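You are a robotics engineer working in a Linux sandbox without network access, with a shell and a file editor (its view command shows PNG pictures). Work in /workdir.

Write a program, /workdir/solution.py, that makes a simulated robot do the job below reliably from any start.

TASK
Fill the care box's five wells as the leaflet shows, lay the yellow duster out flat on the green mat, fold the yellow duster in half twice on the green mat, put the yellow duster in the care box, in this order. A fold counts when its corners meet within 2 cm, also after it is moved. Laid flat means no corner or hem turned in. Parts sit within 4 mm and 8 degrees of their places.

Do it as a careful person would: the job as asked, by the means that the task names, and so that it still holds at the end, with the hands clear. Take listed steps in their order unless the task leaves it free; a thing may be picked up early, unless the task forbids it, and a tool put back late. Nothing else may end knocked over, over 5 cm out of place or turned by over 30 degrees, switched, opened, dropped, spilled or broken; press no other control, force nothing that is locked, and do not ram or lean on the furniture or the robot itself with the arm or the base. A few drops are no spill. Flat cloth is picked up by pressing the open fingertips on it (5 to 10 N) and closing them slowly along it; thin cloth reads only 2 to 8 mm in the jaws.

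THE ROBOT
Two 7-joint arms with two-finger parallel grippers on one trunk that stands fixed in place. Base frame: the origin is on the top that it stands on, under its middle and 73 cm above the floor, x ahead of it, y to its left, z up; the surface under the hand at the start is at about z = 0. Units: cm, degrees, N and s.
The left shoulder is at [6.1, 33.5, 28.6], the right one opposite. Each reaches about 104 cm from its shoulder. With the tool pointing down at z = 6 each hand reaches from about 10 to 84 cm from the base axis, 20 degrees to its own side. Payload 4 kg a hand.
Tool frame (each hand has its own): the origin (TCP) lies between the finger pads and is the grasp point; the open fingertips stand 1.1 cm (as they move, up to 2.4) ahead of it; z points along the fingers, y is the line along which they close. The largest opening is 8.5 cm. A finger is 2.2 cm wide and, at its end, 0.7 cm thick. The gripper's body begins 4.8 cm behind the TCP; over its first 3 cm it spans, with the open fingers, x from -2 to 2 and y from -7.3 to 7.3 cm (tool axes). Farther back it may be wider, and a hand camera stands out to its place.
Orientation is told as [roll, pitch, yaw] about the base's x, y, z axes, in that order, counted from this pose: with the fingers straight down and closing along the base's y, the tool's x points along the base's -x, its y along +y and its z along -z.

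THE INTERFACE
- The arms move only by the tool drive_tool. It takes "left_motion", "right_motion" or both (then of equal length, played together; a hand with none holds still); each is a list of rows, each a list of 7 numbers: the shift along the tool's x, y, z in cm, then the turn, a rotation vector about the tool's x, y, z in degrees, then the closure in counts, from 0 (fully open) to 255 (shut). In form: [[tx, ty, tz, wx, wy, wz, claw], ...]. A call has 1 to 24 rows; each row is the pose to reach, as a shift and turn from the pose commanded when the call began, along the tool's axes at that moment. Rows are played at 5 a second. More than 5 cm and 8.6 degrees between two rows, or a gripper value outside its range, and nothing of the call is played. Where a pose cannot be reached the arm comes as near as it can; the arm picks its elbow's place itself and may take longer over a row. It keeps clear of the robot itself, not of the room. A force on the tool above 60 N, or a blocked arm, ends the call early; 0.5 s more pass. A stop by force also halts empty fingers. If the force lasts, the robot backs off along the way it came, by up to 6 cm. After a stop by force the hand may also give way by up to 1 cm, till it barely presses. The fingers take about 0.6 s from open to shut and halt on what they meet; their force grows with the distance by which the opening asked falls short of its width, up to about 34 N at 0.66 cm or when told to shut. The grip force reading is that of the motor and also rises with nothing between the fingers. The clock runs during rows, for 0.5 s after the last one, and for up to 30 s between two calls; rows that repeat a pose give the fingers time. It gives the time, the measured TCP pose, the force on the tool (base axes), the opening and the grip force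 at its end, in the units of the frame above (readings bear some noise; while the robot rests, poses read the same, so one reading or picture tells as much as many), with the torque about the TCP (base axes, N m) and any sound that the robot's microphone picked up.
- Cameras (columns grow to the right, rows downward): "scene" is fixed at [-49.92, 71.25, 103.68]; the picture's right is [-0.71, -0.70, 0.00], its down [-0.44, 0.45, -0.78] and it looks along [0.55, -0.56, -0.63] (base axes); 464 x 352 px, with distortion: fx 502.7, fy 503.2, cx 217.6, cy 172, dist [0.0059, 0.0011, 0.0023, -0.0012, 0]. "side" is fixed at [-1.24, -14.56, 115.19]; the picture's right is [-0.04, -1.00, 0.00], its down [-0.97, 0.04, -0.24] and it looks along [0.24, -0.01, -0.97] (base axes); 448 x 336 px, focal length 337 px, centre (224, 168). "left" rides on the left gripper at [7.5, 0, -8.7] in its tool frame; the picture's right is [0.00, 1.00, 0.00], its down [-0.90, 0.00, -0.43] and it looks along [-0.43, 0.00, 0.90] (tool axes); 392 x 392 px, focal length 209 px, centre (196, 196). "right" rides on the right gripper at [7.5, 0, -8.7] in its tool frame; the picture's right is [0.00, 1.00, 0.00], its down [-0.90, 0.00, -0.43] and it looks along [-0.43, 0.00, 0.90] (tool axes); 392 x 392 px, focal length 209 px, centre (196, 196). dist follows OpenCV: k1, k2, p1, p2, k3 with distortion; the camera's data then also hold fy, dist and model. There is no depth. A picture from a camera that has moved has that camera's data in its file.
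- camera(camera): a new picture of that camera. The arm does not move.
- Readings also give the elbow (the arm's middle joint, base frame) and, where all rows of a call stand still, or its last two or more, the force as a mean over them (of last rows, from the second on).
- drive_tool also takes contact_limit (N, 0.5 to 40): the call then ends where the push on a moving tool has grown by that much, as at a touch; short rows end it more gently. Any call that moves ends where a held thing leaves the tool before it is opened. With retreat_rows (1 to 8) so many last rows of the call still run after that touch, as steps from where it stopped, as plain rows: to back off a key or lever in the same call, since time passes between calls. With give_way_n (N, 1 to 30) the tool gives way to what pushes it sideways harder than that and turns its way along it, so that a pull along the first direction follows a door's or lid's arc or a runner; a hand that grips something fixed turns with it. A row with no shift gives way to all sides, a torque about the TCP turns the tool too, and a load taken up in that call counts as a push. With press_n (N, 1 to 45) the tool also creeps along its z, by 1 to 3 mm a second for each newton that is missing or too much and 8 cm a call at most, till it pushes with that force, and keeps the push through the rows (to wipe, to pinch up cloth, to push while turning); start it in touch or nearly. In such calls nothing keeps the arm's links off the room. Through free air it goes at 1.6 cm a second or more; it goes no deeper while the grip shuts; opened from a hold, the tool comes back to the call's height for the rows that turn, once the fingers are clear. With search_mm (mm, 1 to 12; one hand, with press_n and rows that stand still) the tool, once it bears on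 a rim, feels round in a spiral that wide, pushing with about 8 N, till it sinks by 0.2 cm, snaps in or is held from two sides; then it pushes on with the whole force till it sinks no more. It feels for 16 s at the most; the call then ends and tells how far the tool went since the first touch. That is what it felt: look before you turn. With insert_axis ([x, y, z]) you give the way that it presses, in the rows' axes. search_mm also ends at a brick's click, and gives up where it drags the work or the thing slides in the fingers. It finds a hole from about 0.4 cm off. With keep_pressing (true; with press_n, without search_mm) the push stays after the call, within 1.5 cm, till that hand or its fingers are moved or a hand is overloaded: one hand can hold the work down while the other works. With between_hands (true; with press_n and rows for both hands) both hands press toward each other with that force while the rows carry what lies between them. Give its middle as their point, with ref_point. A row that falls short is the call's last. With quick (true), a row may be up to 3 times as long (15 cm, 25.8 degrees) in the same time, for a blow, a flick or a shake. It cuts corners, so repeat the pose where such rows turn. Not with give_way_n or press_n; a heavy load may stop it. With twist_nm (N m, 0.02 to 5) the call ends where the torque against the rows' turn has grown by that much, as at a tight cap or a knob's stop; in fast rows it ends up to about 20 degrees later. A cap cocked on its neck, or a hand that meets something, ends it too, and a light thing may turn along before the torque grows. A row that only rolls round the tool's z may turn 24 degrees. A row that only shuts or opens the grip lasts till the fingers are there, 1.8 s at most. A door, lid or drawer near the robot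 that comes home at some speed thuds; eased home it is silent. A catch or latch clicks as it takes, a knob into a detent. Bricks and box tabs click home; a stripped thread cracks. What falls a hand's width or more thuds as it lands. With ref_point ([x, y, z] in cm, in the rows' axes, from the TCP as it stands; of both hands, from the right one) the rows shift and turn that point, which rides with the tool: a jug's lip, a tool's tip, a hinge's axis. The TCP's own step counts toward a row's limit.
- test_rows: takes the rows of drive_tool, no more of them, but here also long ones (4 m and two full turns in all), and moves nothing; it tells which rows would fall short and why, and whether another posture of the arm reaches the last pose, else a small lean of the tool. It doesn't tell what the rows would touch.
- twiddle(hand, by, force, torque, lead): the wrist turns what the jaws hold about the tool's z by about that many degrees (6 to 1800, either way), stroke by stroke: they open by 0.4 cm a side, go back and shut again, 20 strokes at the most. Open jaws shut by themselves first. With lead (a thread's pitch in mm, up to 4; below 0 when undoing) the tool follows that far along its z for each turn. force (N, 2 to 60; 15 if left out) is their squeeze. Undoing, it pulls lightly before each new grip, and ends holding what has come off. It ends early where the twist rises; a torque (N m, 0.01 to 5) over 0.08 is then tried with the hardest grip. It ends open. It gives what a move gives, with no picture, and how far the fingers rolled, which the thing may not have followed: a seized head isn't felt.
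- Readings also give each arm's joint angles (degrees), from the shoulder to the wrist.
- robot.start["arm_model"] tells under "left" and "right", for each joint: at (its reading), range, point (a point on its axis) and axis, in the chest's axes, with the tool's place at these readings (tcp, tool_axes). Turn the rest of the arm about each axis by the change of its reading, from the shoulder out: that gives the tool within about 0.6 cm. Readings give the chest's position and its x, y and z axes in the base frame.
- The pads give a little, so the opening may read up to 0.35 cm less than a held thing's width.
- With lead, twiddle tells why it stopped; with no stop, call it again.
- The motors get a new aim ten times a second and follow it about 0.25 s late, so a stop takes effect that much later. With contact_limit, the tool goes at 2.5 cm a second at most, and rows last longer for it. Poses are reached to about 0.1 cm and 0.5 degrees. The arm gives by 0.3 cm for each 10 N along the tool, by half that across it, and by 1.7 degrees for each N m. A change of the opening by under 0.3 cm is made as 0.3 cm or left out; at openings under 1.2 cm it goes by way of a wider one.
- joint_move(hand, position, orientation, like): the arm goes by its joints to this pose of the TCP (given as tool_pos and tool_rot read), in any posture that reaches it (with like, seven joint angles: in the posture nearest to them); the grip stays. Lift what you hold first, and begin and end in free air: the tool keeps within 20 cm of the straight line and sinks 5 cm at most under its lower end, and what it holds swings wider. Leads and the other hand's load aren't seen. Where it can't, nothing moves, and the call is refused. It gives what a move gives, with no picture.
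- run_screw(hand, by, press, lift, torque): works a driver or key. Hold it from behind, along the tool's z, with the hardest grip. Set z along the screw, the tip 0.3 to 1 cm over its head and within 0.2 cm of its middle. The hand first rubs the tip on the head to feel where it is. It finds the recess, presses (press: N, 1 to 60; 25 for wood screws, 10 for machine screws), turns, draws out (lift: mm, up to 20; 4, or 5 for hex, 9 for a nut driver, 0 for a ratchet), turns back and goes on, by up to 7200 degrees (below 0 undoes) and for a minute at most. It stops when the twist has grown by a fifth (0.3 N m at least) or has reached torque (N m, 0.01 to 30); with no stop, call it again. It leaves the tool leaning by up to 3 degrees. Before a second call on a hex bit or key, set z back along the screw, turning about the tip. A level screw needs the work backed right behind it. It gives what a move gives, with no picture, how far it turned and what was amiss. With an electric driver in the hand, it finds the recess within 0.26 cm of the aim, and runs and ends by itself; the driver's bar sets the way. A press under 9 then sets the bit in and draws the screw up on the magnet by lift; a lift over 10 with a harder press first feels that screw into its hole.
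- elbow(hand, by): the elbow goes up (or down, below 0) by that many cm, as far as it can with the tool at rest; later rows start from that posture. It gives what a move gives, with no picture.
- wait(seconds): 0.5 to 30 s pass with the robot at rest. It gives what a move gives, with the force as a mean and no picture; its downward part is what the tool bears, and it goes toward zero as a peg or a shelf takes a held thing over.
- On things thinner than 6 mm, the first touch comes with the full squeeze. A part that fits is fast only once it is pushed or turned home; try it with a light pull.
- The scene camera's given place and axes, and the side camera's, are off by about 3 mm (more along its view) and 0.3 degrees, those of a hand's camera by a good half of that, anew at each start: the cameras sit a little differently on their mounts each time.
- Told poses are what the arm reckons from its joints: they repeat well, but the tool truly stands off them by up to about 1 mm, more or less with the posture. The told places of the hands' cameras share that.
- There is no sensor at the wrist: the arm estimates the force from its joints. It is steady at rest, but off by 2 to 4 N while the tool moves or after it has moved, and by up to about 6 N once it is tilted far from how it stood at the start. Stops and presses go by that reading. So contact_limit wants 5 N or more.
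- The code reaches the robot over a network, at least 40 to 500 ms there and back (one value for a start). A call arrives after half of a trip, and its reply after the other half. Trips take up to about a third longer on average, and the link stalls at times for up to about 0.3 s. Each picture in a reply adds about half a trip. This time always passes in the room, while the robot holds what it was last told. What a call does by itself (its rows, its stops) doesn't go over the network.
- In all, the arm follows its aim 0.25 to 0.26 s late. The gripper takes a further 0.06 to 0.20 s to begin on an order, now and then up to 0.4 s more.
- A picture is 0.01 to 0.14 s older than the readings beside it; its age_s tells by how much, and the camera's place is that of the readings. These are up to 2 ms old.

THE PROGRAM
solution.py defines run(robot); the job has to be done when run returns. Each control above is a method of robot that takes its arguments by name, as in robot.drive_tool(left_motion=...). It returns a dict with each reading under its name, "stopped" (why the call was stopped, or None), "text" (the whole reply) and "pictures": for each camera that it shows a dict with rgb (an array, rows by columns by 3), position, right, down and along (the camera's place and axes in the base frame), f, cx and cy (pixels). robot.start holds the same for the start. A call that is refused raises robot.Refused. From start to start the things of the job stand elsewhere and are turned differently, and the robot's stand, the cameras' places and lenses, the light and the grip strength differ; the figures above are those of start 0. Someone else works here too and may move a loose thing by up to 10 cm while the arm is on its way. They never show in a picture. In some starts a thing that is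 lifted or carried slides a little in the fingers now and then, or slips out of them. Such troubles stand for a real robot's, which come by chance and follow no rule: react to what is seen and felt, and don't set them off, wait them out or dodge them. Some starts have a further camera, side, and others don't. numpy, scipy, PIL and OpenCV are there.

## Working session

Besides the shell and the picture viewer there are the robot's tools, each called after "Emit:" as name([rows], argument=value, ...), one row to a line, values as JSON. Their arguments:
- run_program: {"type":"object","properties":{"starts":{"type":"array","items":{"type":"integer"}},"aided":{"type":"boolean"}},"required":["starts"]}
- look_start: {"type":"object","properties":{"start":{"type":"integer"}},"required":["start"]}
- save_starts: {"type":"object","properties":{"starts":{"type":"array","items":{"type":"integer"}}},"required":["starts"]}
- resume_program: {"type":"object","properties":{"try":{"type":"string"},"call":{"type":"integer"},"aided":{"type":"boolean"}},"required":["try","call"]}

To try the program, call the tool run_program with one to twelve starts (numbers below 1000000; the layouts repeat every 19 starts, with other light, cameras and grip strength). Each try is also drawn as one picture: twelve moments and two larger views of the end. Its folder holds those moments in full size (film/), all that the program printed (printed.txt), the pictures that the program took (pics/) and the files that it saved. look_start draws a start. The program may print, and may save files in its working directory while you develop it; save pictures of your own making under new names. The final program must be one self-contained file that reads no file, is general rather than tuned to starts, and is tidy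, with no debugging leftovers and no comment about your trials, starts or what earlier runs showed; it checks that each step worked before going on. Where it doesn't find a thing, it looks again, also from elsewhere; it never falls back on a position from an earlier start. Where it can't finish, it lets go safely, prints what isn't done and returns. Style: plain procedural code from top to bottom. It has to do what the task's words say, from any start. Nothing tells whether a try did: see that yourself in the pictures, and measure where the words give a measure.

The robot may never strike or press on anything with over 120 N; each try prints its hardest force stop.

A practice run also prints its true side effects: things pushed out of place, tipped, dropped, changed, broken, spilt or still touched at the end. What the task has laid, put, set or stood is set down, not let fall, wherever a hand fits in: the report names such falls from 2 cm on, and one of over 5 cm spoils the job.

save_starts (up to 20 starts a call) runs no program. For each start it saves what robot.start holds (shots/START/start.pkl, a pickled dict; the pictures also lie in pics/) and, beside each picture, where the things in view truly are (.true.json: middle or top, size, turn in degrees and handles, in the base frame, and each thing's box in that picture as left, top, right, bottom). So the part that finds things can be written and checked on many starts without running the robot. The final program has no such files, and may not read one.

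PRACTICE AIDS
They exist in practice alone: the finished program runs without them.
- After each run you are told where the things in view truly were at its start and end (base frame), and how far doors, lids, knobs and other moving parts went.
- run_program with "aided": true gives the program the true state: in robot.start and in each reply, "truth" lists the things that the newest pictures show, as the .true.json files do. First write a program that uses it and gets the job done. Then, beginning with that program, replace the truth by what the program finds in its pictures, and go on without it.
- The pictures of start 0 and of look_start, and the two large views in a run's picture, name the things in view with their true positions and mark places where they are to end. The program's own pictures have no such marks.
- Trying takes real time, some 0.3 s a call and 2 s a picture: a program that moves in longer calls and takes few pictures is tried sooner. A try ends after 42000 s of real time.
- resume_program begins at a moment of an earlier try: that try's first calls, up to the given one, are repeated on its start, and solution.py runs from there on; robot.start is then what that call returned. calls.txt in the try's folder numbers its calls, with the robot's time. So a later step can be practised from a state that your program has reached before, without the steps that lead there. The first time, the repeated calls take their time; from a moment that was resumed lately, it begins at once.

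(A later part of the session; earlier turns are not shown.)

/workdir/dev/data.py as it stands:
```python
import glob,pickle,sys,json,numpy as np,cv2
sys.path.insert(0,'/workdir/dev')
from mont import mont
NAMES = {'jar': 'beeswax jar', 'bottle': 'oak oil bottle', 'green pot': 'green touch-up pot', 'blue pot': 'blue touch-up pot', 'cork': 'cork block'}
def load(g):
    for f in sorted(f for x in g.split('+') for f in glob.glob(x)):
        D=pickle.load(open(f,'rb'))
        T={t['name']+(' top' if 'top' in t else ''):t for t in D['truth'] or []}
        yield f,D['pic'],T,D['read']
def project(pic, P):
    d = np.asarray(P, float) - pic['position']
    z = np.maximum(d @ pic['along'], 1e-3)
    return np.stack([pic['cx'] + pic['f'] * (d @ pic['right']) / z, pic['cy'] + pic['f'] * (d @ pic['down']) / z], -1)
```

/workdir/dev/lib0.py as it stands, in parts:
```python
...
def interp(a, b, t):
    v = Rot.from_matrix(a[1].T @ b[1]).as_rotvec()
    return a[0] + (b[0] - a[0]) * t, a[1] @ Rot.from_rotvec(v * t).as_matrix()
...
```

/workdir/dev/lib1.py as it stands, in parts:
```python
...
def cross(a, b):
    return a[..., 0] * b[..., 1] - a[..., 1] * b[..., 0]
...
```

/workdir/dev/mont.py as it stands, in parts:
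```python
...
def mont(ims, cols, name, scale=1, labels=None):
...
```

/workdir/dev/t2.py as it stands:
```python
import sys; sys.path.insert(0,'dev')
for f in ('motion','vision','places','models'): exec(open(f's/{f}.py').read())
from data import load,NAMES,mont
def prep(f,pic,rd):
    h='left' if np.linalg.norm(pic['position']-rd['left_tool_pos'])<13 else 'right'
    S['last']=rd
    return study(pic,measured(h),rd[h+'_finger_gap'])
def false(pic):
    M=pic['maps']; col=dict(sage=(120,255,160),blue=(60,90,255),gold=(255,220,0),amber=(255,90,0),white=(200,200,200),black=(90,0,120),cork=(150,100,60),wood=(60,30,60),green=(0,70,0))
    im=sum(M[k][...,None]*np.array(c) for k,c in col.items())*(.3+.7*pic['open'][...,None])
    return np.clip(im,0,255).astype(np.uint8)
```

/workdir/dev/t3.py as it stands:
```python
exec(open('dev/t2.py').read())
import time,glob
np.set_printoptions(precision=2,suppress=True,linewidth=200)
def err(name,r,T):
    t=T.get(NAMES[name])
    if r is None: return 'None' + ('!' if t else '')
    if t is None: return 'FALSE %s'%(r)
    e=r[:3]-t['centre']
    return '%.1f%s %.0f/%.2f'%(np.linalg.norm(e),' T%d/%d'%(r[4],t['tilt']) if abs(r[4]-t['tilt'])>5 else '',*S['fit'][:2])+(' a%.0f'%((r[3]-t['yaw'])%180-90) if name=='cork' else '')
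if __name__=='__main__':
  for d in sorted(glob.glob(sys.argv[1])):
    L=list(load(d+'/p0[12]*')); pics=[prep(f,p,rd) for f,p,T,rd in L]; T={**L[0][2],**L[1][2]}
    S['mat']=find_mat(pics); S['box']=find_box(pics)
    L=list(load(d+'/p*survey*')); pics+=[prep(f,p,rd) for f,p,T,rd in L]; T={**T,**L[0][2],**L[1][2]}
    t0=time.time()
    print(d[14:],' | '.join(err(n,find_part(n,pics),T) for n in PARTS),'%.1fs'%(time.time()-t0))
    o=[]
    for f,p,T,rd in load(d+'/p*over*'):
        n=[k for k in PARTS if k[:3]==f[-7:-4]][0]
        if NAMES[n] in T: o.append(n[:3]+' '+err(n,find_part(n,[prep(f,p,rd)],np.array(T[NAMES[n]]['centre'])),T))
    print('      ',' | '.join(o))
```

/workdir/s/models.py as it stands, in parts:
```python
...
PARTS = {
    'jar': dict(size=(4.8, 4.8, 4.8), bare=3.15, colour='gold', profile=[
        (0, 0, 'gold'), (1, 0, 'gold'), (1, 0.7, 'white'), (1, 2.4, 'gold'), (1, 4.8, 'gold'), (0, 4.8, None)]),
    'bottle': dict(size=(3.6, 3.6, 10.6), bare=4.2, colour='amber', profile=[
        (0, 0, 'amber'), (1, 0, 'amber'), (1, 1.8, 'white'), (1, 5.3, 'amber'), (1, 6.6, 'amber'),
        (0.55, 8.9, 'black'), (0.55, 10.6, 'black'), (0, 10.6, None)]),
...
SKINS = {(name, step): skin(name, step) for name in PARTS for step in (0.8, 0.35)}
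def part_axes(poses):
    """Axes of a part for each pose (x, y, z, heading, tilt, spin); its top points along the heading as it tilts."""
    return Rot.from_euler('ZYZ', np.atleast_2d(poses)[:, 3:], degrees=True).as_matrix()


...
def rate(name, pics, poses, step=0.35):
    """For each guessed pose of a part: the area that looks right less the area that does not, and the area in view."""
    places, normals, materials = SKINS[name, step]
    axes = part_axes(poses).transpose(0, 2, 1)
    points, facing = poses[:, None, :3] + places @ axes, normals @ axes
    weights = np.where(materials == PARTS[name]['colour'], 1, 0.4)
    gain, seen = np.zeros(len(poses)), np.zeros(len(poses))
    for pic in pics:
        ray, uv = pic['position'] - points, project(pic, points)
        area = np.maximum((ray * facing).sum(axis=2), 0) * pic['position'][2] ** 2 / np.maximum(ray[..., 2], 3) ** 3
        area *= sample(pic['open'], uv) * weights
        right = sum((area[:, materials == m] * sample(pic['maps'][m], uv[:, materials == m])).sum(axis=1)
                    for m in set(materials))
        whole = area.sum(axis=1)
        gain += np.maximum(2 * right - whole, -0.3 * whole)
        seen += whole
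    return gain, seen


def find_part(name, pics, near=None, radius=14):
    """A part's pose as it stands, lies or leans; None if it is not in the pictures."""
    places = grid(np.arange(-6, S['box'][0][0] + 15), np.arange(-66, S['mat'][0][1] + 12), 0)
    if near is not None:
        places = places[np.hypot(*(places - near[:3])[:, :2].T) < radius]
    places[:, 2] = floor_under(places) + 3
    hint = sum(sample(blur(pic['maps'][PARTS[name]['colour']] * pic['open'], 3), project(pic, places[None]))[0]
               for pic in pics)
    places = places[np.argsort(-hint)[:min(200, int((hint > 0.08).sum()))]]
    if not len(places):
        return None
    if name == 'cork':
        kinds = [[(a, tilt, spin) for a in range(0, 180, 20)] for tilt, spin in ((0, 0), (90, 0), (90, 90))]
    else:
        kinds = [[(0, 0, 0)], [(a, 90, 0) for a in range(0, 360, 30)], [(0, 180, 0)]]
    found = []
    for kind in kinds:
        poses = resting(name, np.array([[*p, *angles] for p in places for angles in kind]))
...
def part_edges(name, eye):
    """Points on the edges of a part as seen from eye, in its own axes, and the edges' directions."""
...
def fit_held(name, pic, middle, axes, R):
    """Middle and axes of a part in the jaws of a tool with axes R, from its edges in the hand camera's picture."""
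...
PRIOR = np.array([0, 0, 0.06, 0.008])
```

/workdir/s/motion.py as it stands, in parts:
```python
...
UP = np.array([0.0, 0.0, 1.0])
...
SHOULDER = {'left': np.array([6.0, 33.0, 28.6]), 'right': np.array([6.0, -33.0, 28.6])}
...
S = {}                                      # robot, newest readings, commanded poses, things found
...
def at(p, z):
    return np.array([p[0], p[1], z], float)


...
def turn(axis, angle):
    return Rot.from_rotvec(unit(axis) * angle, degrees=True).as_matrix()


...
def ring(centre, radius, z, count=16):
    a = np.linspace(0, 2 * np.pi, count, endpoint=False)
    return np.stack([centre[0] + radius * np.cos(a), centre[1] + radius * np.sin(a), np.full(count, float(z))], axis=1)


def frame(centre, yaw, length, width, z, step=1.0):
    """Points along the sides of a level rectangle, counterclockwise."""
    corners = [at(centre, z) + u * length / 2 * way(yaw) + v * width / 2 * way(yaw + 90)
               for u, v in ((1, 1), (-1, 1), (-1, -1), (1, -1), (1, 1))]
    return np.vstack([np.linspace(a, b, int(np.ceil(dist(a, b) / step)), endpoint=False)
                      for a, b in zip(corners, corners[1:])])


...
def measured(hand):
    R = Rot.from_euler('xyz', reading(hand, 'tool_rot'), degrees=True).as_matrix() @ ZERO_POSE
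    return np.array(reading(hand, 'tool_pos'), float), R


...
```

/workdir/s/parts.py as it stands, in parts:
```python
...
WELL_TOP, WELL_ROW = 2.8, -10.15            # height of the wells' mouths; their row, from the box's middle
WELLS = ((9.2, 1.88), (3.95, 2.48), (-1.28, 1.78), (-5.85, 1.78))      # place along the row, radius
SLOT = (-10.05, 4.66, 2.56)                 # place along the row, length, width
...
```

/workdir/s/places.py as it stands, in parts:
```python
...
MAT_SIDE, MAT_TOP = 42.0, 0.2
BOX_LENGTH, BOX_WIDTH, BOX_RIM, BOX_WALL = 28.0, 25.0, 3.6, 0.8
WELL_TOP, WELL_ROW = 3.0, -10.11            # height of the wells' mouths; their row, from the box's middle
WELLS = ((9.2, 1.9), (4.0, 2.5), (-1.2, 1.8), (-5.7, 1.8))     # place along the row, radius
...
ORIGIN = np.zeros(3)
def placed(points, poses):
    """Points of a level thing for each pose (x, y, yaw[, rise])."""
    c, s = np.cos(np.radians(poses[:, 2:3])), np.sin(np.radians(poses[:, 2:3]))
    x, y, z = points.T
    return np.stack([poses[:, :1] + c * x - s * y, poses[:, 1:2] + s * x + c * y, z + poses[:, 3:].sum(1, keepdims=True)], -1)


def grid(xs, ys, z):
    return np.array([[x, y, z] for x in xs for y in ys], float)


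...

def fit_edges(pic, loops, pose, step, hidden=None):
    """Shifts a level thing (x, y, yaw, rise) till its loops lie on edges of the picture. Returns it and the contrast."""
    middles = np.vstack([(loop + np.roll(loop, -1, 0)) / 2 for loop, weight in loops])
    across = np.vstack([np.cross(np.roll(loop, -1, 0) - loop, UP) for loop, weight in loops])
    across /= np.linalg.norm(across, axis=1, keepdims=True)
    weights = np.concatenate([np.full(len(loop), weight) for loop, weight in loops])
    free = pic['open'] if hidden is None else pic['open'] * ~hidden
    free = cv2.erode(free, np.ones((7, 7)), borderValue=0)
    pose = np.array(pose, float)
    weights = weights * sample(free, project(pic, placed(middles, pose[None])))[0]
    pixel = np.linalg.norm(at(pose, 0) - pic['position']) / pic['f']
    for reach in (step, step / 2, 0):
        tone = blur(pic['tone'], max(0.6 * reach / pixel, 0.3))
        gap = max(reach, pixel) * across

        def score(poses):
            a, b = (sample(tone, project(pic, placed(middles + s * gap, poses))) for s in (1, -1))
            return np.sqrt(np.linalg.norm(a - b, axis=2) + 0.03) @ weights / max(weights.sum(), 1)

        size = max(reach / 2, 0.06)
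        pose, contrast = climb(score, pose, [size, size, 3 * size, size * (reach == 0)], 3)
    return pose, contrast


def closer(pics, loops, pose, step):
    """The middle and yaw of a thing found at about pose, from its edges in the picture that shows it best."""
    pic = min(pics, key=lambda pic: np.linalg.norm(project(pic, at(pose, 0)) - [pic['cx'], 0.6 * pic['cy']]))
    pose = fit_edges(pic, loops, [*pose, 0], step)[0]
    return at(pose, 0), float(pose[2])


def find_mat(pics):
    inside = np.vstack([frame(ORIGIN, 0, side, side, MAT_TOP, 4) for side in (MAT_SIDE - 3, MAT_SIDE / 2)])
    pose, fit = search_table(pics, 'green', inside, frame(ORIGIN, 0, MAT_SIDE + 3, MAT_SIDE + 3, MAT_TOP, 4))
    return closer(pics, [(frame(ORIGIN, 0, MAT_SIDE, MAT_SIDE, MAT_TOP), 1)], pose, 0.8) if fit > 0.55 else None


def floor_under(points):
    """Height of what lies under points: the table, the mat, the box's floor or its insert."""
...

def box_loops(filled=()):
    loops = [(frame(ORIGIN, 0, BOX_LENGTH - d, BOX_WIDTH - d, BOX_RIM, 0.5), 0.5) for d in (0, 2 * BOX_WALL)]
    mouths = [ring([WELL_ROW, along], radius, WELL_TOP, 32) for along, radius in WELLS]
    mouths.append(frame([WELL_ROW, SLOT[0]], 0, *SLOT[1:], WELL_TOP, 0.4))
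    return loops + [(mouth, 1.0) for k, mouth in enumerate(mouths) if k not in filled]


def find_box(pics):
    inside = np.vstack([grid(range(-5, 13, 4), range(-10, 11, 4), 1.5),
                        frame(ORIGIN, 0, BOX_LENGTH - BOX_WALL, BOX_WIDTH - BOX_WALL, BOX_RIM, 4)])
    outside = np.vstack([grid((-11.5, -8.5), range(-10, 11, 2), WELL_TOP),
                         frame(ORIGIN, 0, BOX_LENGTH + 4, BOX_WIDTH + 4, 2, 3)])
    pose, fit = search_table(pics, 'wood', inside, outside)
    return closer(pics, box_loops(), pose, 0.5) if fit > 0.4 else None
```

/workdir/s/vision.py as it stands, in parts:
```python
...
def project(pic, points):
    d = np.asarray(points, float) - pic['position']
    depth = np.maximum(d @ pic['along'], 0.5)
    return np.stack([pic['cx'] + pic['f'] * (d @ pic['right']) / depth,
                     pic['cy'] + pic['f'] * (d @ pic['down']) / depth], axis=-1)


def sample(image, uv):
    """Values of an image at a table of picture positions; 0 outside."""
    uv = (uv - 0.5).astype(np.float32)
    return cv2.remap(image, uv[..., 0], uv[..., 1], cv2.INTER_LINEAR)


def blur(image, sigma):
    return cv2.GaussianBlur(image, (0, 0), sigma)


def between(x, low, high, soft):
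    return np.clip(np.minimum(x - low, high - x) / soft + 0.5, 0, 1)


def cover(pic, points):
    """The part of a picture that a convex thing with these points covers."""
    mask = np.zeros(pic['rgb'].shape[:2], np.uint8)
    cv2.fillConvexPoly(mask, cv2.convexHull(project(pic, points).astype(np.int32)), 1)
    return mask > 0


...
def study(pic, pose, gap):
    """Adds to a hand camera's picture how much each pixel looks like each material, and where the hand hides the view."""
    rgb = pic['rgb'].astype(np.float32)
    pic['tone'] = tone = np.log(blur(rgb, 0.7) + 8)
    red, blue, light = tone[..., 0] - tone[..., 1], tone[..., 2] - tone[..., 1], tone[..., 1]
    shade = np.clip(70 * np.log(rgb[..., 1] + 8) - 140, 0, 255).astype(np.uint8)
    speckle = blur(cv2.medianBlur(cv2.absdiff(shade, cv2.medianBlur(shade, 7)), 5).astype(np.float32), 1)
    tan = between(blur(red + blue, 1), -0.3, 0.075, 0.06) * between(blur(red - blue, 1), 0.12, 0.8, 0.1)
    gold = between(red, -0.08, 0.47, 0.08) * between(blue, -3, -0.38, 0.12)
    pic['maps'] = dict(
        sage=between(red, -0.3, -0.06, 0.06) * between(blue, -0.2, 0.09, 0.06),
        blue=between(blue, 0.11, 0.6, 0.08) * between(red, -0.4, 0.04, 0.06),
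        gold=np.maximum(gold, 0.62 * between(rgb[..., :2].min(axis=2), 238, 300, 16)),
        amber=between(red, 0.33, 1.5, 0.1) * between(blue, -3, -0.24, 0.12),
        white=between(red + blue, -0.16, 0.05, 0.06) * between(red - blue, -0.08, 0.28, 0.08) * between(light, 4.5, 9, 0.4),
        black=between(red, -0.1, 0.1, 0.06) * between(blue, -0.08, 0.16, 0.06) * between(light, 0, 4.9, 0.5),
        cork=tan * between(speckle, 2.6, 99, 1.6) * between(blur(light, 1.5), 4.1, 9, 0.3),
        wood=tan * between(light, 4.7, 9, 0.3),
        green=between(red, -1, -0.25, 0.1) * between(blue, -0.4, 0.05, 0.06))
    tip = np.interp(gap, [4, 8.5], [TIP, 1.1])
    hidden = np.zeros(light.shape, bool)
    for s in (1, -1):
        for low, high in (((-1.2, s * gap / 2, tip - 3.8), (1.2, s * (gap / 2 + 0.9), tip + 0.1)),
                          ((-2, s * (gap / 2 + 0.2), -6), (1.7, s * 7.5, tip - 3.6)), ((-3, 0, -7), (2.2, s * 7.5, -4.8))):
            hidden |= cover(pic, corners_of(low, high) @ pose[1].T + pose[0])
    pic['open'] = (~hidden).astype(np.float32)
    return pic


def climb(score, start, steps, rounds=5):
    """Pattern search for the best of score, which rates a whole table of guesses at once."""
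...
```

View /workdir/v/a.png

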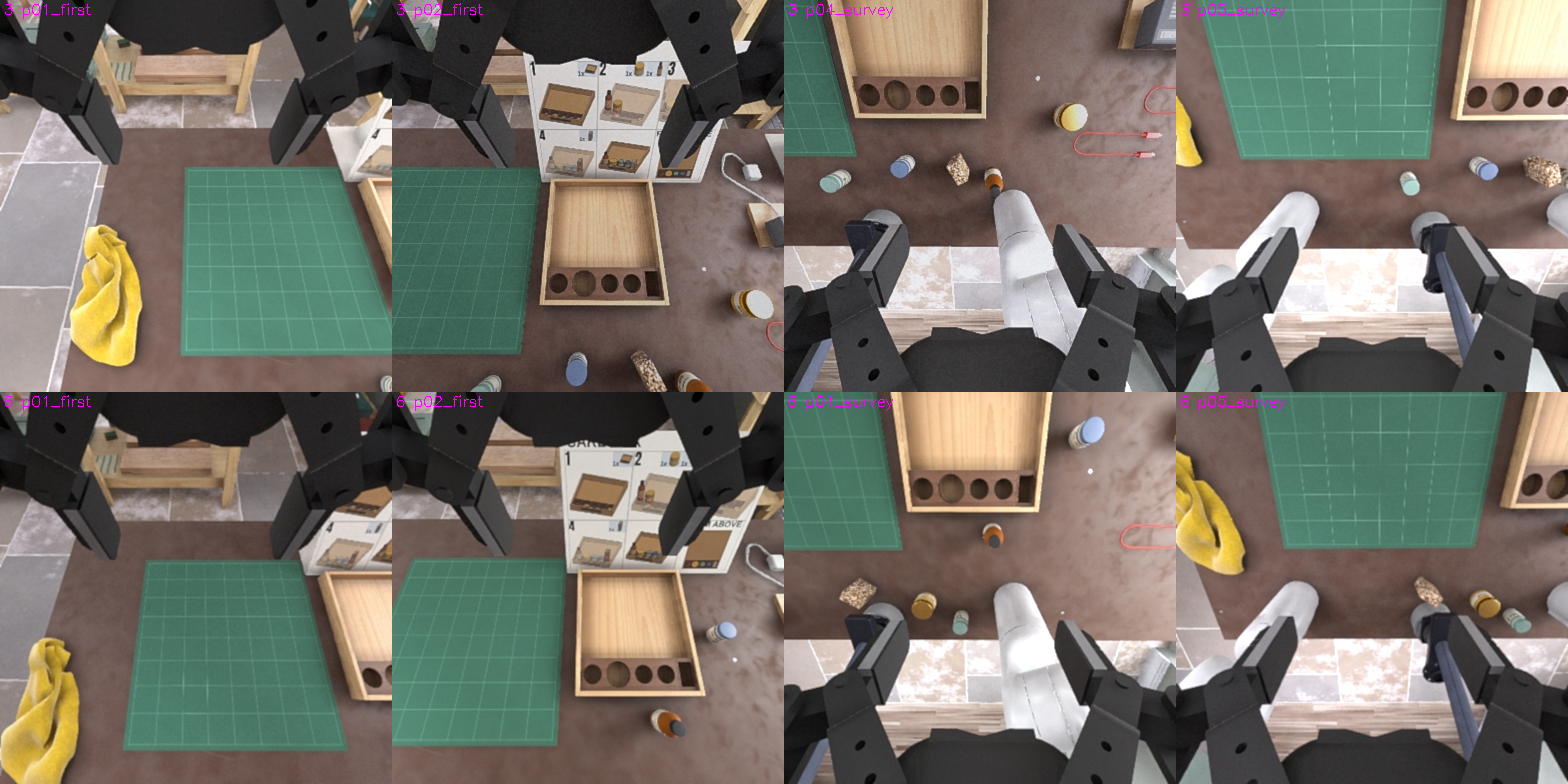

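```bash
cd /workdir; python3 - <<'E'
s=open('/workdir/s/models.py').read()
a=s.index("    places = grid(np.arange(-6"); b=s.index("    if not len(places):")
s=s[:a]+'''    xs, ys = np.arange(-6, S['box'][0][0] + 15), np.arange(-66, S['mat'][0][1] + 12)
    places, hint = grid(xs, ys, 0), 0
    places[:, 2] = floor_under(places) + 3.5
    for pic in pics:
        plan = sample(pic['maps'][PARTS[name]['colour']] * pic['open'], project(pic, places.reshape(len(xs), -1, 3)))
        hint = np.maximum(hint, blur(plan, 1.2) - blur(plan, 4)).reshape(len(xs), -1)
    hint = hint.ravel() * (1 if near is None else np.hypot(*(places - near[:3])[:, :2].T) < radius)
    places = places[np.argsort(-hint)[:min(300, int((hint > 0.06).sum()))]]
'''+s[b:]
s=s.replace("hint = np.maximum(hint, blur(plan, 1.2) - blur(plan, 4)).reshape(len(xs), -1)","hint = np.maximum(hint, blur(plan, 1.2) - blur(plan, 4))")
open('/workdir/s/models.py','w').write(s)
E
python3 dev/t3.py 'runs/020_start*' | grep -v '^   '
cat > dev/t4.py <<'E'
exec(open('dev/t2.py').read())
import time,glob
np.set_printoptions(precision=2,suppress=True,linewidth=200)
IDX={'jar':1,'bottle':0,'green pot':2,'blue pot':3,'cork':4}
if len(sys.argv)>2: PRIOR[:]=eval(sys.argv[2])
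E=[];ims=[]
for d in sorted(glob.glob(sys.argv[1])):
    o=[]
    for f,p,T,rd in load(d+'/p*held*'):
        n=[k for k in PARTS if k[:3]==f[-7:-4]][0]
        h='left' if np.linalg.norm(p['position']-rd['left_tool_pos'])<13 else 'right'
        if NAMES[n] not in T or rd[h+'_finger_gap']<2 or 'care box' not in T: continue
        t=T[NAMES[n]]; box=np.array(T['care box']['centre'])
        if abs(t['centre'][0]-box[0]+10)>2 or t['tilt']>20: continue
        pic=prep(f,p,rd); P,R=measured(h)
        m=np.array(t['centre']); A=part_axes(np.array([0,0,0,(t['yaw']+90)*(n=='cork'),0,0]))[0]
        hid=cover(pic,m+1.15*SKINS[n,0.8][0]@A.T)
        for k,t2 in T.items():
            for n2 in PARTS:
                if NAMES[n2]==k: hid|=cover(pic,np.array(t2['centre'])+1.1*SKINS[n2,0.8][0]@turn(UP,t2['yaw']+90).T)
        b,c=fit_edges(pic,box_loops(),[box[0]+.2,box[1]-.2,0,0],0.3,hid)
        m2,A2=fit_held(n,pic,m+[.2,.1,b[3]],A,R)
        foot=m2-A2[:,2]*PARTS[n]['size'][2]/2
        tf=m-UP*PARTS[n]['size'][2]/2
        by=T['care box']['yaw']+90
        w=lambda c,a:at(c,0)+turn(UP,a)@[WELL_ROW,(WELLS+(SLOT,))[IDX[n]][0],0]
        e=(foot-w(b,b[2]))-(tf-w(box,by)); e[2]-=b[3]
        e=np.array([e@np.cross(R[:,1],UP),e@R[:,1],e[2]])
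        o.append('%s %s p%.1f t%d'%(n[:3],e,S['guess'][3],t['tilt'])); E.append([IDX[n],*e])
        im=cv2.resize(pic['rgb'],None,fx=2,fy=2,interpolation=cv2.INTER_CUBIC)
        for q in project(pic,m2+part_edges(n,(pic['position']-m2)@A2)[0]@A2.T)[::2]: cv2.circle(im,tuple((q*2).astype(int).tolist()),0,(255,0,0),1)
        for l,_ in box_loops():
            for q in project(pic,placed(l,b[None])[0]): cv2.circle(im,tuple((q*2).astype(int).tolist()),0,(0,255,255),1)
        ims.append(im[200:600,200:600])
    print(d[14:],' | '.join(o))
E=np.array(E)
for k in range(5): print(k,E[E[:,0]==k,1:].mean(0),E[E[:,0]==k,1:].std(0))
mont(ims[:15],5,'v/a.png',.9)
E
python3 dev/t4.py 'runs/020_start*'
```

```text
0 0.2 49/0.65 | 0.0 42/0.54 | 0.1 23/0.77 | 0.1 21/0.51 | 0.0 115/0.85 a2 2.9s
1 0.4 49/0.62 | 0.4 36/0.56 | 0.4 28/0.69 | 0.2 21/0.67 | 0.3 79/0.93 a1 3.6s
10 0.1 55/0.71 | 0.4 26/0.55 | 0.1 32/0.76 | 0.3 26/0.61 | 0.1 86/0.90 a3 2.9s
11 0.3 50/0.71 | 0.2 36/0.57 | 0.1 36/0.66 | 0.3 26/0.58 | 0.4 70/0.82 a-3 3.1s
13 0.3 52/0.71 | 0.1 21/0.45 | 0.1 35/0.69 | 0.2 21/0.45 | 0.1 76/0.85 a0 2.9s
15 0.1 64/0.74 | 0.2 22/0.49 | 0.1 31/0.63 | 0.1 21/0.59 | 0.1 72/0.83 a-4 3.2s
17 0.2 24/0.42 | 0.4 38/0.69 | 0.4 24/0.51 | 0.3 25/0.63 | 0.2 76/0.84 a0 3.1s
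18 0.2 43/0.63 | 0.2 19/0.49 | 0.2 34/0.77 | 0.2 30/0.69 | 0.1 52/0.57 a-4 3.1s
3 61.2 12/0.30 | 0.1 12/0.30 | 0.2 33/0.69 | 0.2 36/0.70 | 0.3 87/0.91 a2 2.9s
6 0.2 47/0.65 | 0.0 11/0.33 | 0.4 25/0.53 | 56.8 11/0.30 | 0.3 72/0.89 a6 2.3s
7 0.3 35/0.57 | 0.1 29/0.49 | 0.2 27/0.79 | 0.1 51/0.72 | 0.2 50/0.79 a2 2.7s
9 0.3 48/0.69 | 0.3 40/0.63 | 0.3 17/0.68 | 0.2 24/0.47 | 0.3 71/0.94 a-2 2.8s
0 
1 jar [ 0.1   0.04 -0.09] p0.6 t0 | gre [-0.27  0.    0.  ] p0.4 t1 | cor [-0.05 -0.02 -0.06] p0.2 t1
10 jar [ 0.05  0.01 -0.03] p1.2 t0 | bot [ 0.01 -0.    0.26] p-0.8 t1 | gre [ 0.26 -0.42  0.  ] p0.8 t1 | blu [0.72 0.13 0.17] p0.4 t0 | cor [-0.02 -0.11  0.09] p1.6 t1
11 jar [ 0.09 -0.02 -0.06] p1.2 t0 | bot [-0.02  0.01  0.12] p0.0 t0 | gre [-0.01 -0.04  0.  ] p0.8 t0 | cor [ 0.26 -0.04 -0.19] p-0.6 t1
13 jar [ 0.05  0.02 -0.09] p1.4 t0 | bot [-0.09 -0.03  0.23] p0.0 t1 | gre [-0.17  0.04  0.05] p0.8 t1
15 jar [-0.03  0.01  0.  ] p1.4 t0 | bot [-0.07  0.    0.16] p0.0 t0 | cor [ 0.04  0.13 -0.03] p-2.0 t1
17 jar [ 0.03 -0.03  0.31] p-6.2 t0 | bot [ 0.01 -0.09  0.09] p0.2 t0
18 jar [ 0.09  0.02 -0.06] p1.2 t0 | bot [-0.04 -0.01  0.21] p-0.6 t1 | gre [-0.04  0.02  0.02] p0.0 t0 | blu [-0.26  0.01  0.15] p0.2 t0 | cor [ 0.25  0.01 -0.03] p0.4 t0
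3 jar [ 0.14 -0.07 -0.03] p0.8 t0 | bot [ 0.   -0.06  0.11] p0.0 t0 | gre [-0.01 -0.02  0.08] p0.0 t0 | blu [-0.09 -0.05  0.02] p0.8 t0 | cor [ 0.12 -0.18 -0.07] p-1.4 t1
6 jar [-0.03  0.02  0.  ] p1.8 t1 | bot [-0.06  0.11  0.  ] p0.0 t0
7 jar [-0.11 -0.1   0.5 ] p-4.8 t0 | bot [-0.12  0.08  0.  ] p1.2 t0 | gre [-0.14  0.02  0.03] p1.2 t0 | blu [-0.14  0.07  0.  ] p1.2 t0 | cor [ 0.21 -0.08 -0.18] p-1.2 t0
9 jar [ 0.01  0.   -0.08] p1.4 t0 | bot [ 0.09 -0.01  0.22] p-4.0 t0 | gre [0.03 0.01 0.03] p-0.2 t1 | blu [-0.06  0.02  0.  ] p0.2 t0 | cor [-0.72 -0.21  0.09] p5.2 t1
0 [-0.03  0.    0.14] [0.06 0.06 0.09]
1 [ 0.04 -0.01  0.04] [0.07 0.04 0.18]
2 [-0.04 -0.05  0.03] [0.15 0.14 0.02]
3 [0.03 0.04 0.07] [0.35 0.06 0.07]
4 [ 0.01 -0.06 -0.05] [0.3 0.1 0.1]
```

View /workdir/v/a.png

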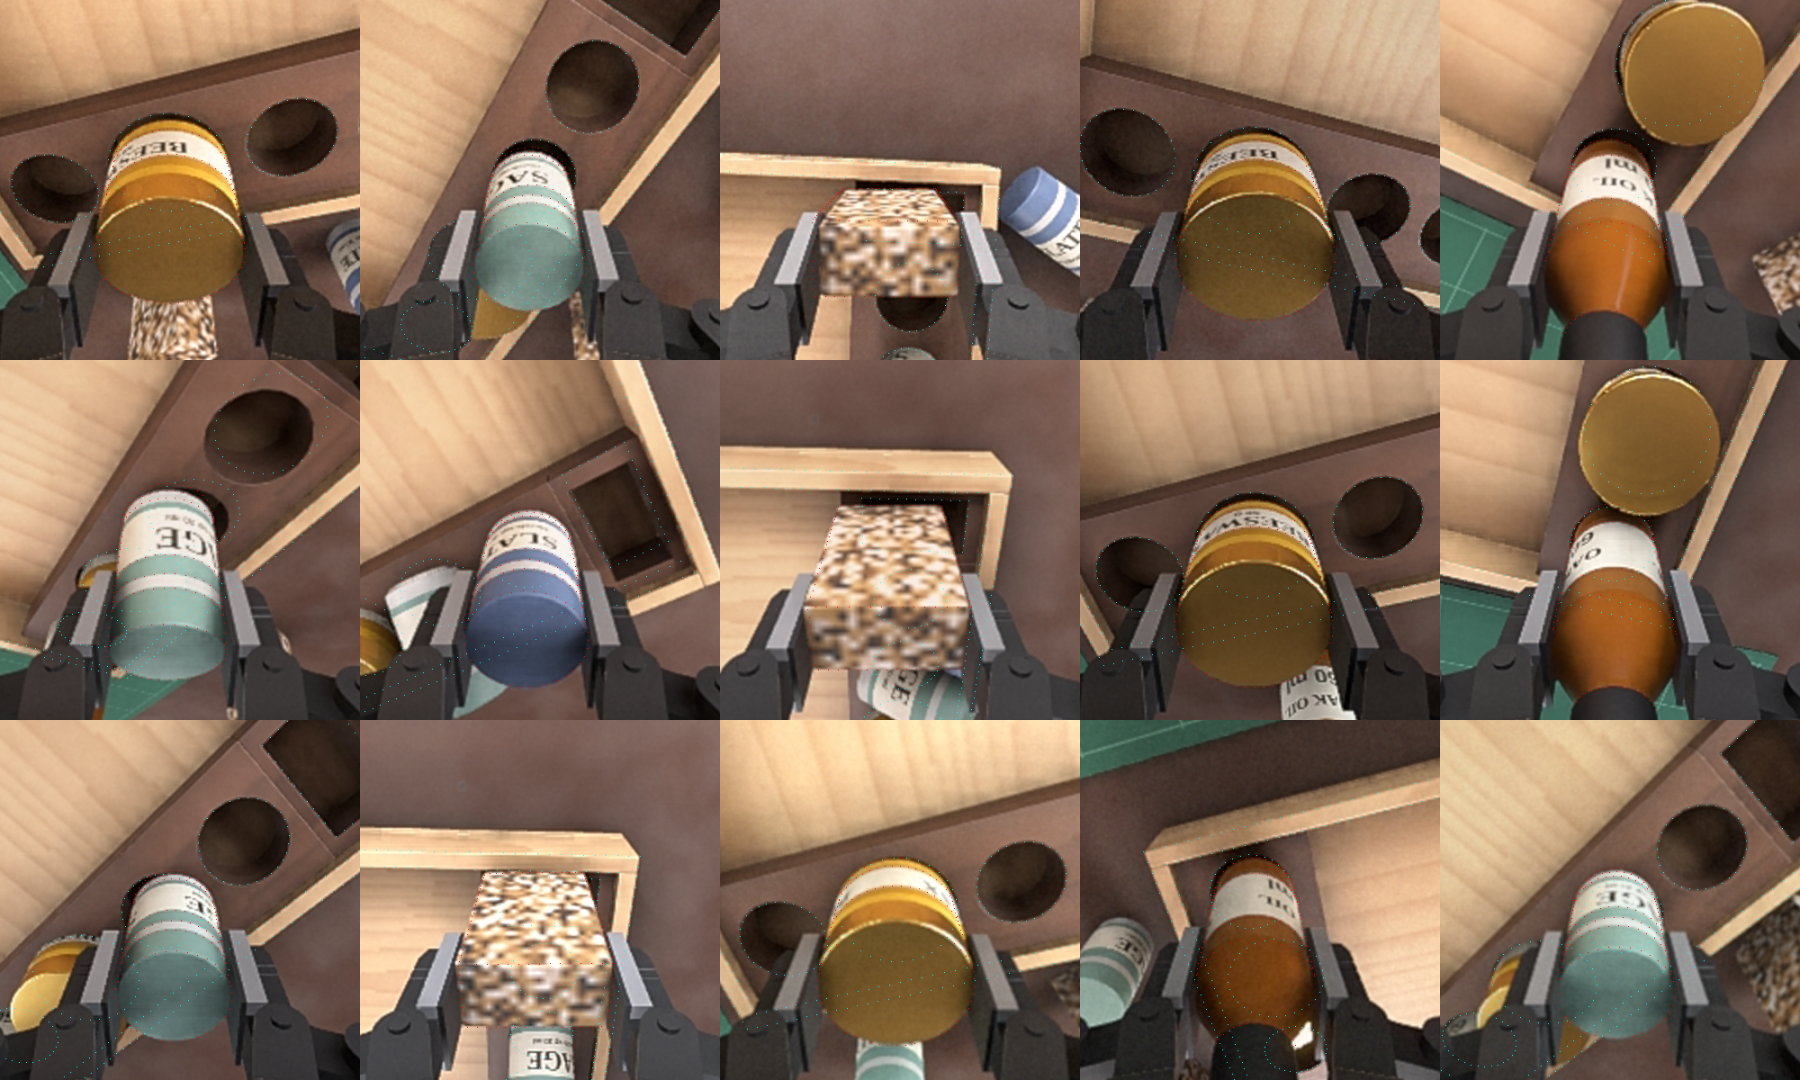

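```bash
cd /workdir; cat > /tmp/a.py <<'E'
exec(open('dev/t2.py').read())
for d,n in (('runs/020_start3','jar'),('runs/020_start6','blue pot')):
    L=list(load(d+'/p0[12]*+'+d+'/p*survey*')); pics=[prep(f,p,rd) for f,p,T,rd in L]
    S['mat']=find_mat(pics[:2]); S['box']=find_box(pics[:2])
    c=np.array(L[2][2][NAMES[n]]['centre'])
    for p in pics:
        print(rate(n,[p],np.array([[*c,0,0,0]])))
        q=project(p,c+[0,0,2.4]).astype(int)
        if 0<q.min() and q.max()<392: print(p['rgb'][q[1],q[0]])
    print(find_part(n,pics),S['fit'])
E
python3 /tmp/a.py
```

```text
(array([0.]), array([0.]))
(array([-10.37244722]), array([34.57482405]))
[202 203 206]
(array([-4.62109327]), array([28.99800758]))
[216 211 153]
(array([0.]), array([0.]))
[-12.0625   4.375    2.4      0.       0.       0.    ] (np.float64(12.284964669672796), np.float64(0.2956741780225582), [12.3, -3.5, -2.9, -6.3])
(array([0.]), array([0.]))
(array([2.23236144]), array([20.15326188]))
[182 197 226]
(array([10.33905909]), array([17.07304642]))
[172 192 231]
(array([0.]), array([0.]))
[ 1.5    -0.3125  2.8     0.      0.      0.    ] (np.float64(11.384252260736524), np.float64(0.29770638958147205), [11.4, 9.9, 2.0])
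```

```bash
cd /workdir; python3 - <<'E'
s=open('s/places.py').read()
a=s.index("def fit_edges("); b=s.index("def find_mat(")
s=s[:a]+'''def sides_of(loop):
    """The middles of a loop's sides and their outward directions."""
    outs = np.cross(np.roll(loop, -1, 0) - loop, UP)
    return (loop + np.roll(loop, -1, 0)) / 2, outs / np.linalg.norm(outs, axis=1, keepdims=True)


def fit_edges(pic, tint, edges, pose, step, hidden=False):
    """Shifts a level thing (x, y, yaw, rise) till the tint grows across its edges. Returns its pose and the contrast."""
    points, across = edges
    pose = np.array(pose, float)
    free = cv2.erode(pic['open'] * ~np.asarray(hidden), np.ones((7, 7)), borderValue=0)
    weights = sample(free, project(pic, placed(points, pose[None])))[0]
    pixel = np.linalg.norm(at(pose, 0) - pic['position']) / pic['f']
    for reach in (step, step / 2, 0):
        image = blur(pic['tone'] @ np.float32(tint), max(0.6 * reach / pixel, 0.3))
        gap = max(reach, pixel) * across

        def score(poses):
            a, b = (sample(image, project(pic, placed(points + s * gap, poses))) for s in (1, -1))
            return np.tanh(3 * (a - b)) @ weights / max(weights.sum(), 1)

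        size = max(reach / 2, 0.06)
        pose, contrast = climb(score, pose, [size, size, 2 * size, size * (reach < step)], 3)
    return pose, contrast


def clearest(pics, pose):
    """The picture that shows a place best."""
    return min(pics, key=lambda pic: np.linalg.norm(project(pic, at(pose, 0)) - [pic['cx'], 0.6 * pic['cy']]))


'''+s[b:]
s=s.replace("""    return closer(pics, [(frame(ORIGIN, 0, MAT_SIDE, MAT_SIDE, MAT_TOP), 1)], pose, 0.8) if fit > 0.55 else None
""","""    points, outs = sides_of(frame(ORIGIN, 0, MAT_SIDE, MAT_SIDE, MAT_TOP))
    pose = fit_edges(clearest(pics, pose), [-1, 1, 0], (points, -outs), [*pose, 0], 0.8)[0]
    return (at(pose, 0), float(pose[2])) if fit > 0.55 else None
""")
a=s.index("def box_loops("); b=s.index("def find_box(")
s=s[:a]+'''def fit_box(pic, pose, step, hidden=False):
    """The box's pose (x, y, yaw, rise) from where its pale wood meets the table and the dark insert, and from the wells."""
    eye = (pic['position'] - at(pose, 0)) @ turn(UP, pose[2])
    wall, inward = sides_of(frame(ORIGIN, 0, BOX_LENGTH, BOX_WIDTH, BOX_RIM, 0.8))
    wall[((eye - wall) * inward).sum(axis=1) > 0, 2] = 0
    insert, outs = sides_of(frame([WELL_ROW, 0], 0, INSERT_WIDTH, BOX_WIDTH - 2 * BOX_WALL, WELL_TOP, 0.6))
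    beyond = ((eye - insert) * outs).sum(axis=1) > 0
    insert[beyond, 2] = np.where(outs[beyond, 0] > 0.5, BOX_WALL, BOX_RIM)
    mouths = [ring([WELL_ROW, along], radius, WELL_TOP, 40) for along, radius in WELLS]
    mouths.append(frame([WELL_ROW, SLOT[0]], 0, *SLOT[1:], WELL_TOP, 0.3))
    edges = [(wall, -inward), (insert, outs)] + [sides_of(mouth) for mouth in mouths]
    return fit_edges(pic, [0.5, 0.5, 0], [np.vstack(e) for e in zip(*edges)], [*pose[:3], 0], step, hidden)


'''+s[b:]
s=s.replace("""    return closer(pics, box_loops(), pose, 0.5) if fit > 0.4 else None
""","""    pose = fit_box(clearest(pics, pose), pose, 0.7)[0]
    return (at(pose, 0), float(pose[2])) if fit > 0.4 else None
""")
s=s.replace("WELL_TOP, WELL_ROW = 3.0","INSERT_WIDTH = 6.2\nWELL_TOP, WELL_ROW = 3.0")
s=s.replace("wall, inward =","wall, facing =").replace("* inward)","* facing)").replace("(wall, -inward)","(wall, -facing)")
open('s/places.py','w').write(s)
s=open('s/vision.py').read()
s=s.replace("gold=np.maximum(gold, 0.62 * between(rgb[..., :2].min(axis=2), 238, 300, 16)),","gold=np.maximum(gold, glare),")
s=s.replace("    pic['maps'] = dict(","    glare = between(red, -0.05, 0.07, 0.04) * between(light, 5.15, 9, 0.2) * np.interp(blue, [-0.25, -0.1, 0.04, 0.08], [1, 0.55, 0.55, 0])\n    pic['maps'] = dict(")
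s=s.replace("blue=between(blue, 0.11,","blue=between(blue, 0.095,")
s=s.replace("gold=np.maximum(gold, glare),","gold=np.maximum(gold, glare).astype(np.float32),")
open('s/vision.py','w').write(s)
s=open('s/models.py').read()
s=s.replace("    places = places[np.argsort(-hint)[:min(300","    hint *= np.min([np.hypot(*(places - foot)[:, :2].T) for foot in (ORIGIN, *SHOULDER.values())], axis=0) > 6\n    places = places[np.argsort(-hint)[:min(300")
s=s.replace("np.arange(-6, S['box']","np.arange(-3, S['box']")
open('s/models.py','w').write(s)
s=open('dev/t4.py').read()
s=s.replace("fit_edges(pic,box_loops(),[box[0]+.2,box[1]-.2,0,0],0.3,hid)","fit_box(pic,[box[0]+.3,box[1]-.3,0],0.5,hid)").replace("""        for l,_ in box_loops():
            for q in project(pic,placed(l,b[None])[0]): cv2.circle(im,tuple((q*2).astype(int).tolist()),0,(0,255,255),1)
""","").replace("p%.1f t%d'%(n[:3],e,S['guess'][3],t['tilt'])","p%.1f c%.2f'%(n[:3],e,S['guess'][3],c)")
open('dev/t4.py','w').write(s)
s=open('dev/t3.py').read()
s=s.replace("print(d[14:],","print(d[14:],(S['mat'][0]-T['green mat top']['top'])[:2],(S['box'][0]-T['care box']['centre'])[:2],")
open('dev/t3.py','w').write(s)
E
python3 dev/t3.py 'runs/020_start*' | grep -v '^   '; python3 dev/t4.py 'runs/020_start*' '[0,0,.1,.015]'
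```

```text
0 [-0.2   0.05] [-0.22 -0.03] 0.2 49/0.65 | 0.0 42/0.54 | 0.1 23/0.77 | 0.1 22/0.55 | 0.0 115/0.85 a2 2.6s
1 [ 0.29 -0.2 ] [-0.02 -0.11] 0.4 53/0.67 | 0.4 36/0.56 | 0.4 28/0.69 | 0.2 22/0.70 | 0.3 79/0.93 a1 2.9s
10 [-0.16  0.04] [-0.02 -0.15] 0.1 55/0.71 | 0.4 26/0.55 | 0.1 32/0.76 | 0.3 27/0.63 | 0.1 86/0.90 a3 2.5s
11 [0.04 0.1 ] [0.25 0.12] 0.3 50/0.71 | 0.2 36/0.57 | 0.1 36/0.66 | 0.3 27/0.61 | 0.4 70/0.82 a-3 2.9s
13 [0.12 0.1 ] [0.12 0.25] 0.3 52/0.71 | 0.1 21/0.45 | 0.1 35/0.69 | 0.2 23/0.49 | 0.1 76/0.85 a0 2.2s
15 [0.02 0.02] [-0.16 -0.01] 0.1 64/0.74 | 0.2 22/0.49 | 0.1 31/0.63 | 0.1 22/0.63 | 0.1 72/0.83 a-4 2.6s
17 [-0.31  0.09] [-0.24  0.04] 0.2 27/0.46 | 0.4 38/0.69 | 0.4 24/0.51 | 0.3 27/0.66 | 0.2 76/0.84 a0 3.6s
18 [0.14 0.28] [0.22 0.23] 0.2 44/0.64 | 0.2 19/0.49 | 0.2 34/0.77 | 0.2 31/0.71 | 0.1 52/0.57 a-4 2.4s
3 [ 0.09 -0.24] [-0.02 -0.14] 0.1 19/0.30 | 0.1 12/0.30 | 0.2 33/0.69 | 0.2 37/0.72 | 0.3 87/0.91 a2 2.6s
6 [-0.72  0.04] [0.23 0.32] 0.2 47/0.65 | 0.0 11/0.33 | 0.4 25/0.53 | 0.1 17/0.45 | 0.3 72/0.89 a6 2.6s
7 [ 0.01 -0.01] [0.26 0.1 ] 0.3 40/0.66 | 0.1 29/0.49 | 0.2 27/0.79 | 0.1 52/0.75 | 0.2 50/0.79 a2 2.5s
9 [-0.04  0.25] [-0.01 -0.1 ] 0.3 47/0.69 | 0.3 40/0.63 | 0.3 17/0.68 | 0.2 26/0.52 | 0.3 71/0.94 a-2 3.4s
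0 
1 jar [ 0.08  0.02 -0.1 ] p0.6 c0.83 | gre [-0.27 -0.01  0.  ] p0.2 c0.81 | cor [ 0.27  0.08 -0.23] p0.0 c0.57
10 jar [0.04 0.02 0.  ] p1.0 c0.90 | bot [ 0.01 -0.    0.  ] p0.0 c0.80 | gre [-0.18 -0.09  0.09] p0.4 c0.76 | blu [ 0.09 -0.21  0.  ] p0.4 c0.73 | cor [ 0.08 -0.08 -0.09] p0.6 c0.93
11 jar [ 0.06 -0.03 -0.  ] p1.0 c0.86 | bot [-0.02 -0.07  0.06] p0.0 c0.78 | gre [ 0.03 -0.06  0.  ] p0.4 c0.84 | cor [ 0.37  0.09 -0.4 ] p-0.4 c0.83
13 jar [ 0.04  0.01 -0.07] p1.2 c0.84 | bot [-0.07 -0.02  0.  ] p0.0 c0.93 | gre [-0.13  0.02  0.  ] p0.0 c0.82
15 jar [-0.01  0.02  0.  ] p1.0 c0.85 | bot [-0.04  0.01  0.  ] p0.0 c0.92 | cor [-0.04  0.14 -0.01] p-1.4 c0.74
17 jar [ 0.01 -0.04 -0.  ] p0.0 c0.85 | bot [ 0.03 -0.13  0.02] p0.0 c0.78
18 jar [ 0.07 -0.01 -0.04] p1.0 c0.86 | bot [-0.01 -0.03  0.02] p-0.8 c0.86 | gre [-0.06  0.02  0.05] p0.0 c0.80 | blu [-0.27 -0.    0.19] p0.0 c0.67 | cor [-0.   -0.04 -0.21] p0.2 c0.83
3 jar [ 0.1  -0.06 -0.  ] p0.8 c0.85 | bot [ 0.02 -0.06  0.06] p0.0 c0.64 | gre [ 0.27  0.29 -0.18] p0.0 c0.52 | blu [-0.08 -0.06  0.01] p0.4 c0.83 | cor [ 0.23 -0.09 -0.24] p-1.8 c0.88
6 jar [-0.02  0.02  0.  ] p1.6 c0.83 | bot [-0.03  0.1  -0.01] p-0.4 c0.83
7 jar [-0.13 -0.03  0.  ] p-0.6 c0.77 | bot [-0.07  0.05 -0.  ] p0.4 c0.86 | gre [-0.11  0.03  0.  ] p0.2 c0.76 | blu [-0.13  0.06  0.  ] p0.4 c0.78 | cor [-0.37  0.    0.49] p4.6 c0.87
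9 jar [-0.02 -0.01 -0.  ] p1.0 c0.88 | bot [0.03 0.01 0.03] p0.0 c0.75 | gre [ 0.03  0.05 -0.  ] p0.0 c0.73 | blu [-0.08 -0.   -0.  ] p0.0 c0.86 | cor [ 0.34  0.06 -0.44] p0.0 c0.92
0 [-0.01 -0.01  0.02] [0.04 0.06 0.02]
1 [ 0.02 -0.01 -0.02] [0.06 0.03 0.04]
2 [-0.05  0.03 -0.01] [0.16 0.11 0.07]
3 [-0.09 -0.04  0.04] [0.11 0.09 0.08]
4 [ 0.11  0.02 -0.14] [0.23 0.08 0.27]
```

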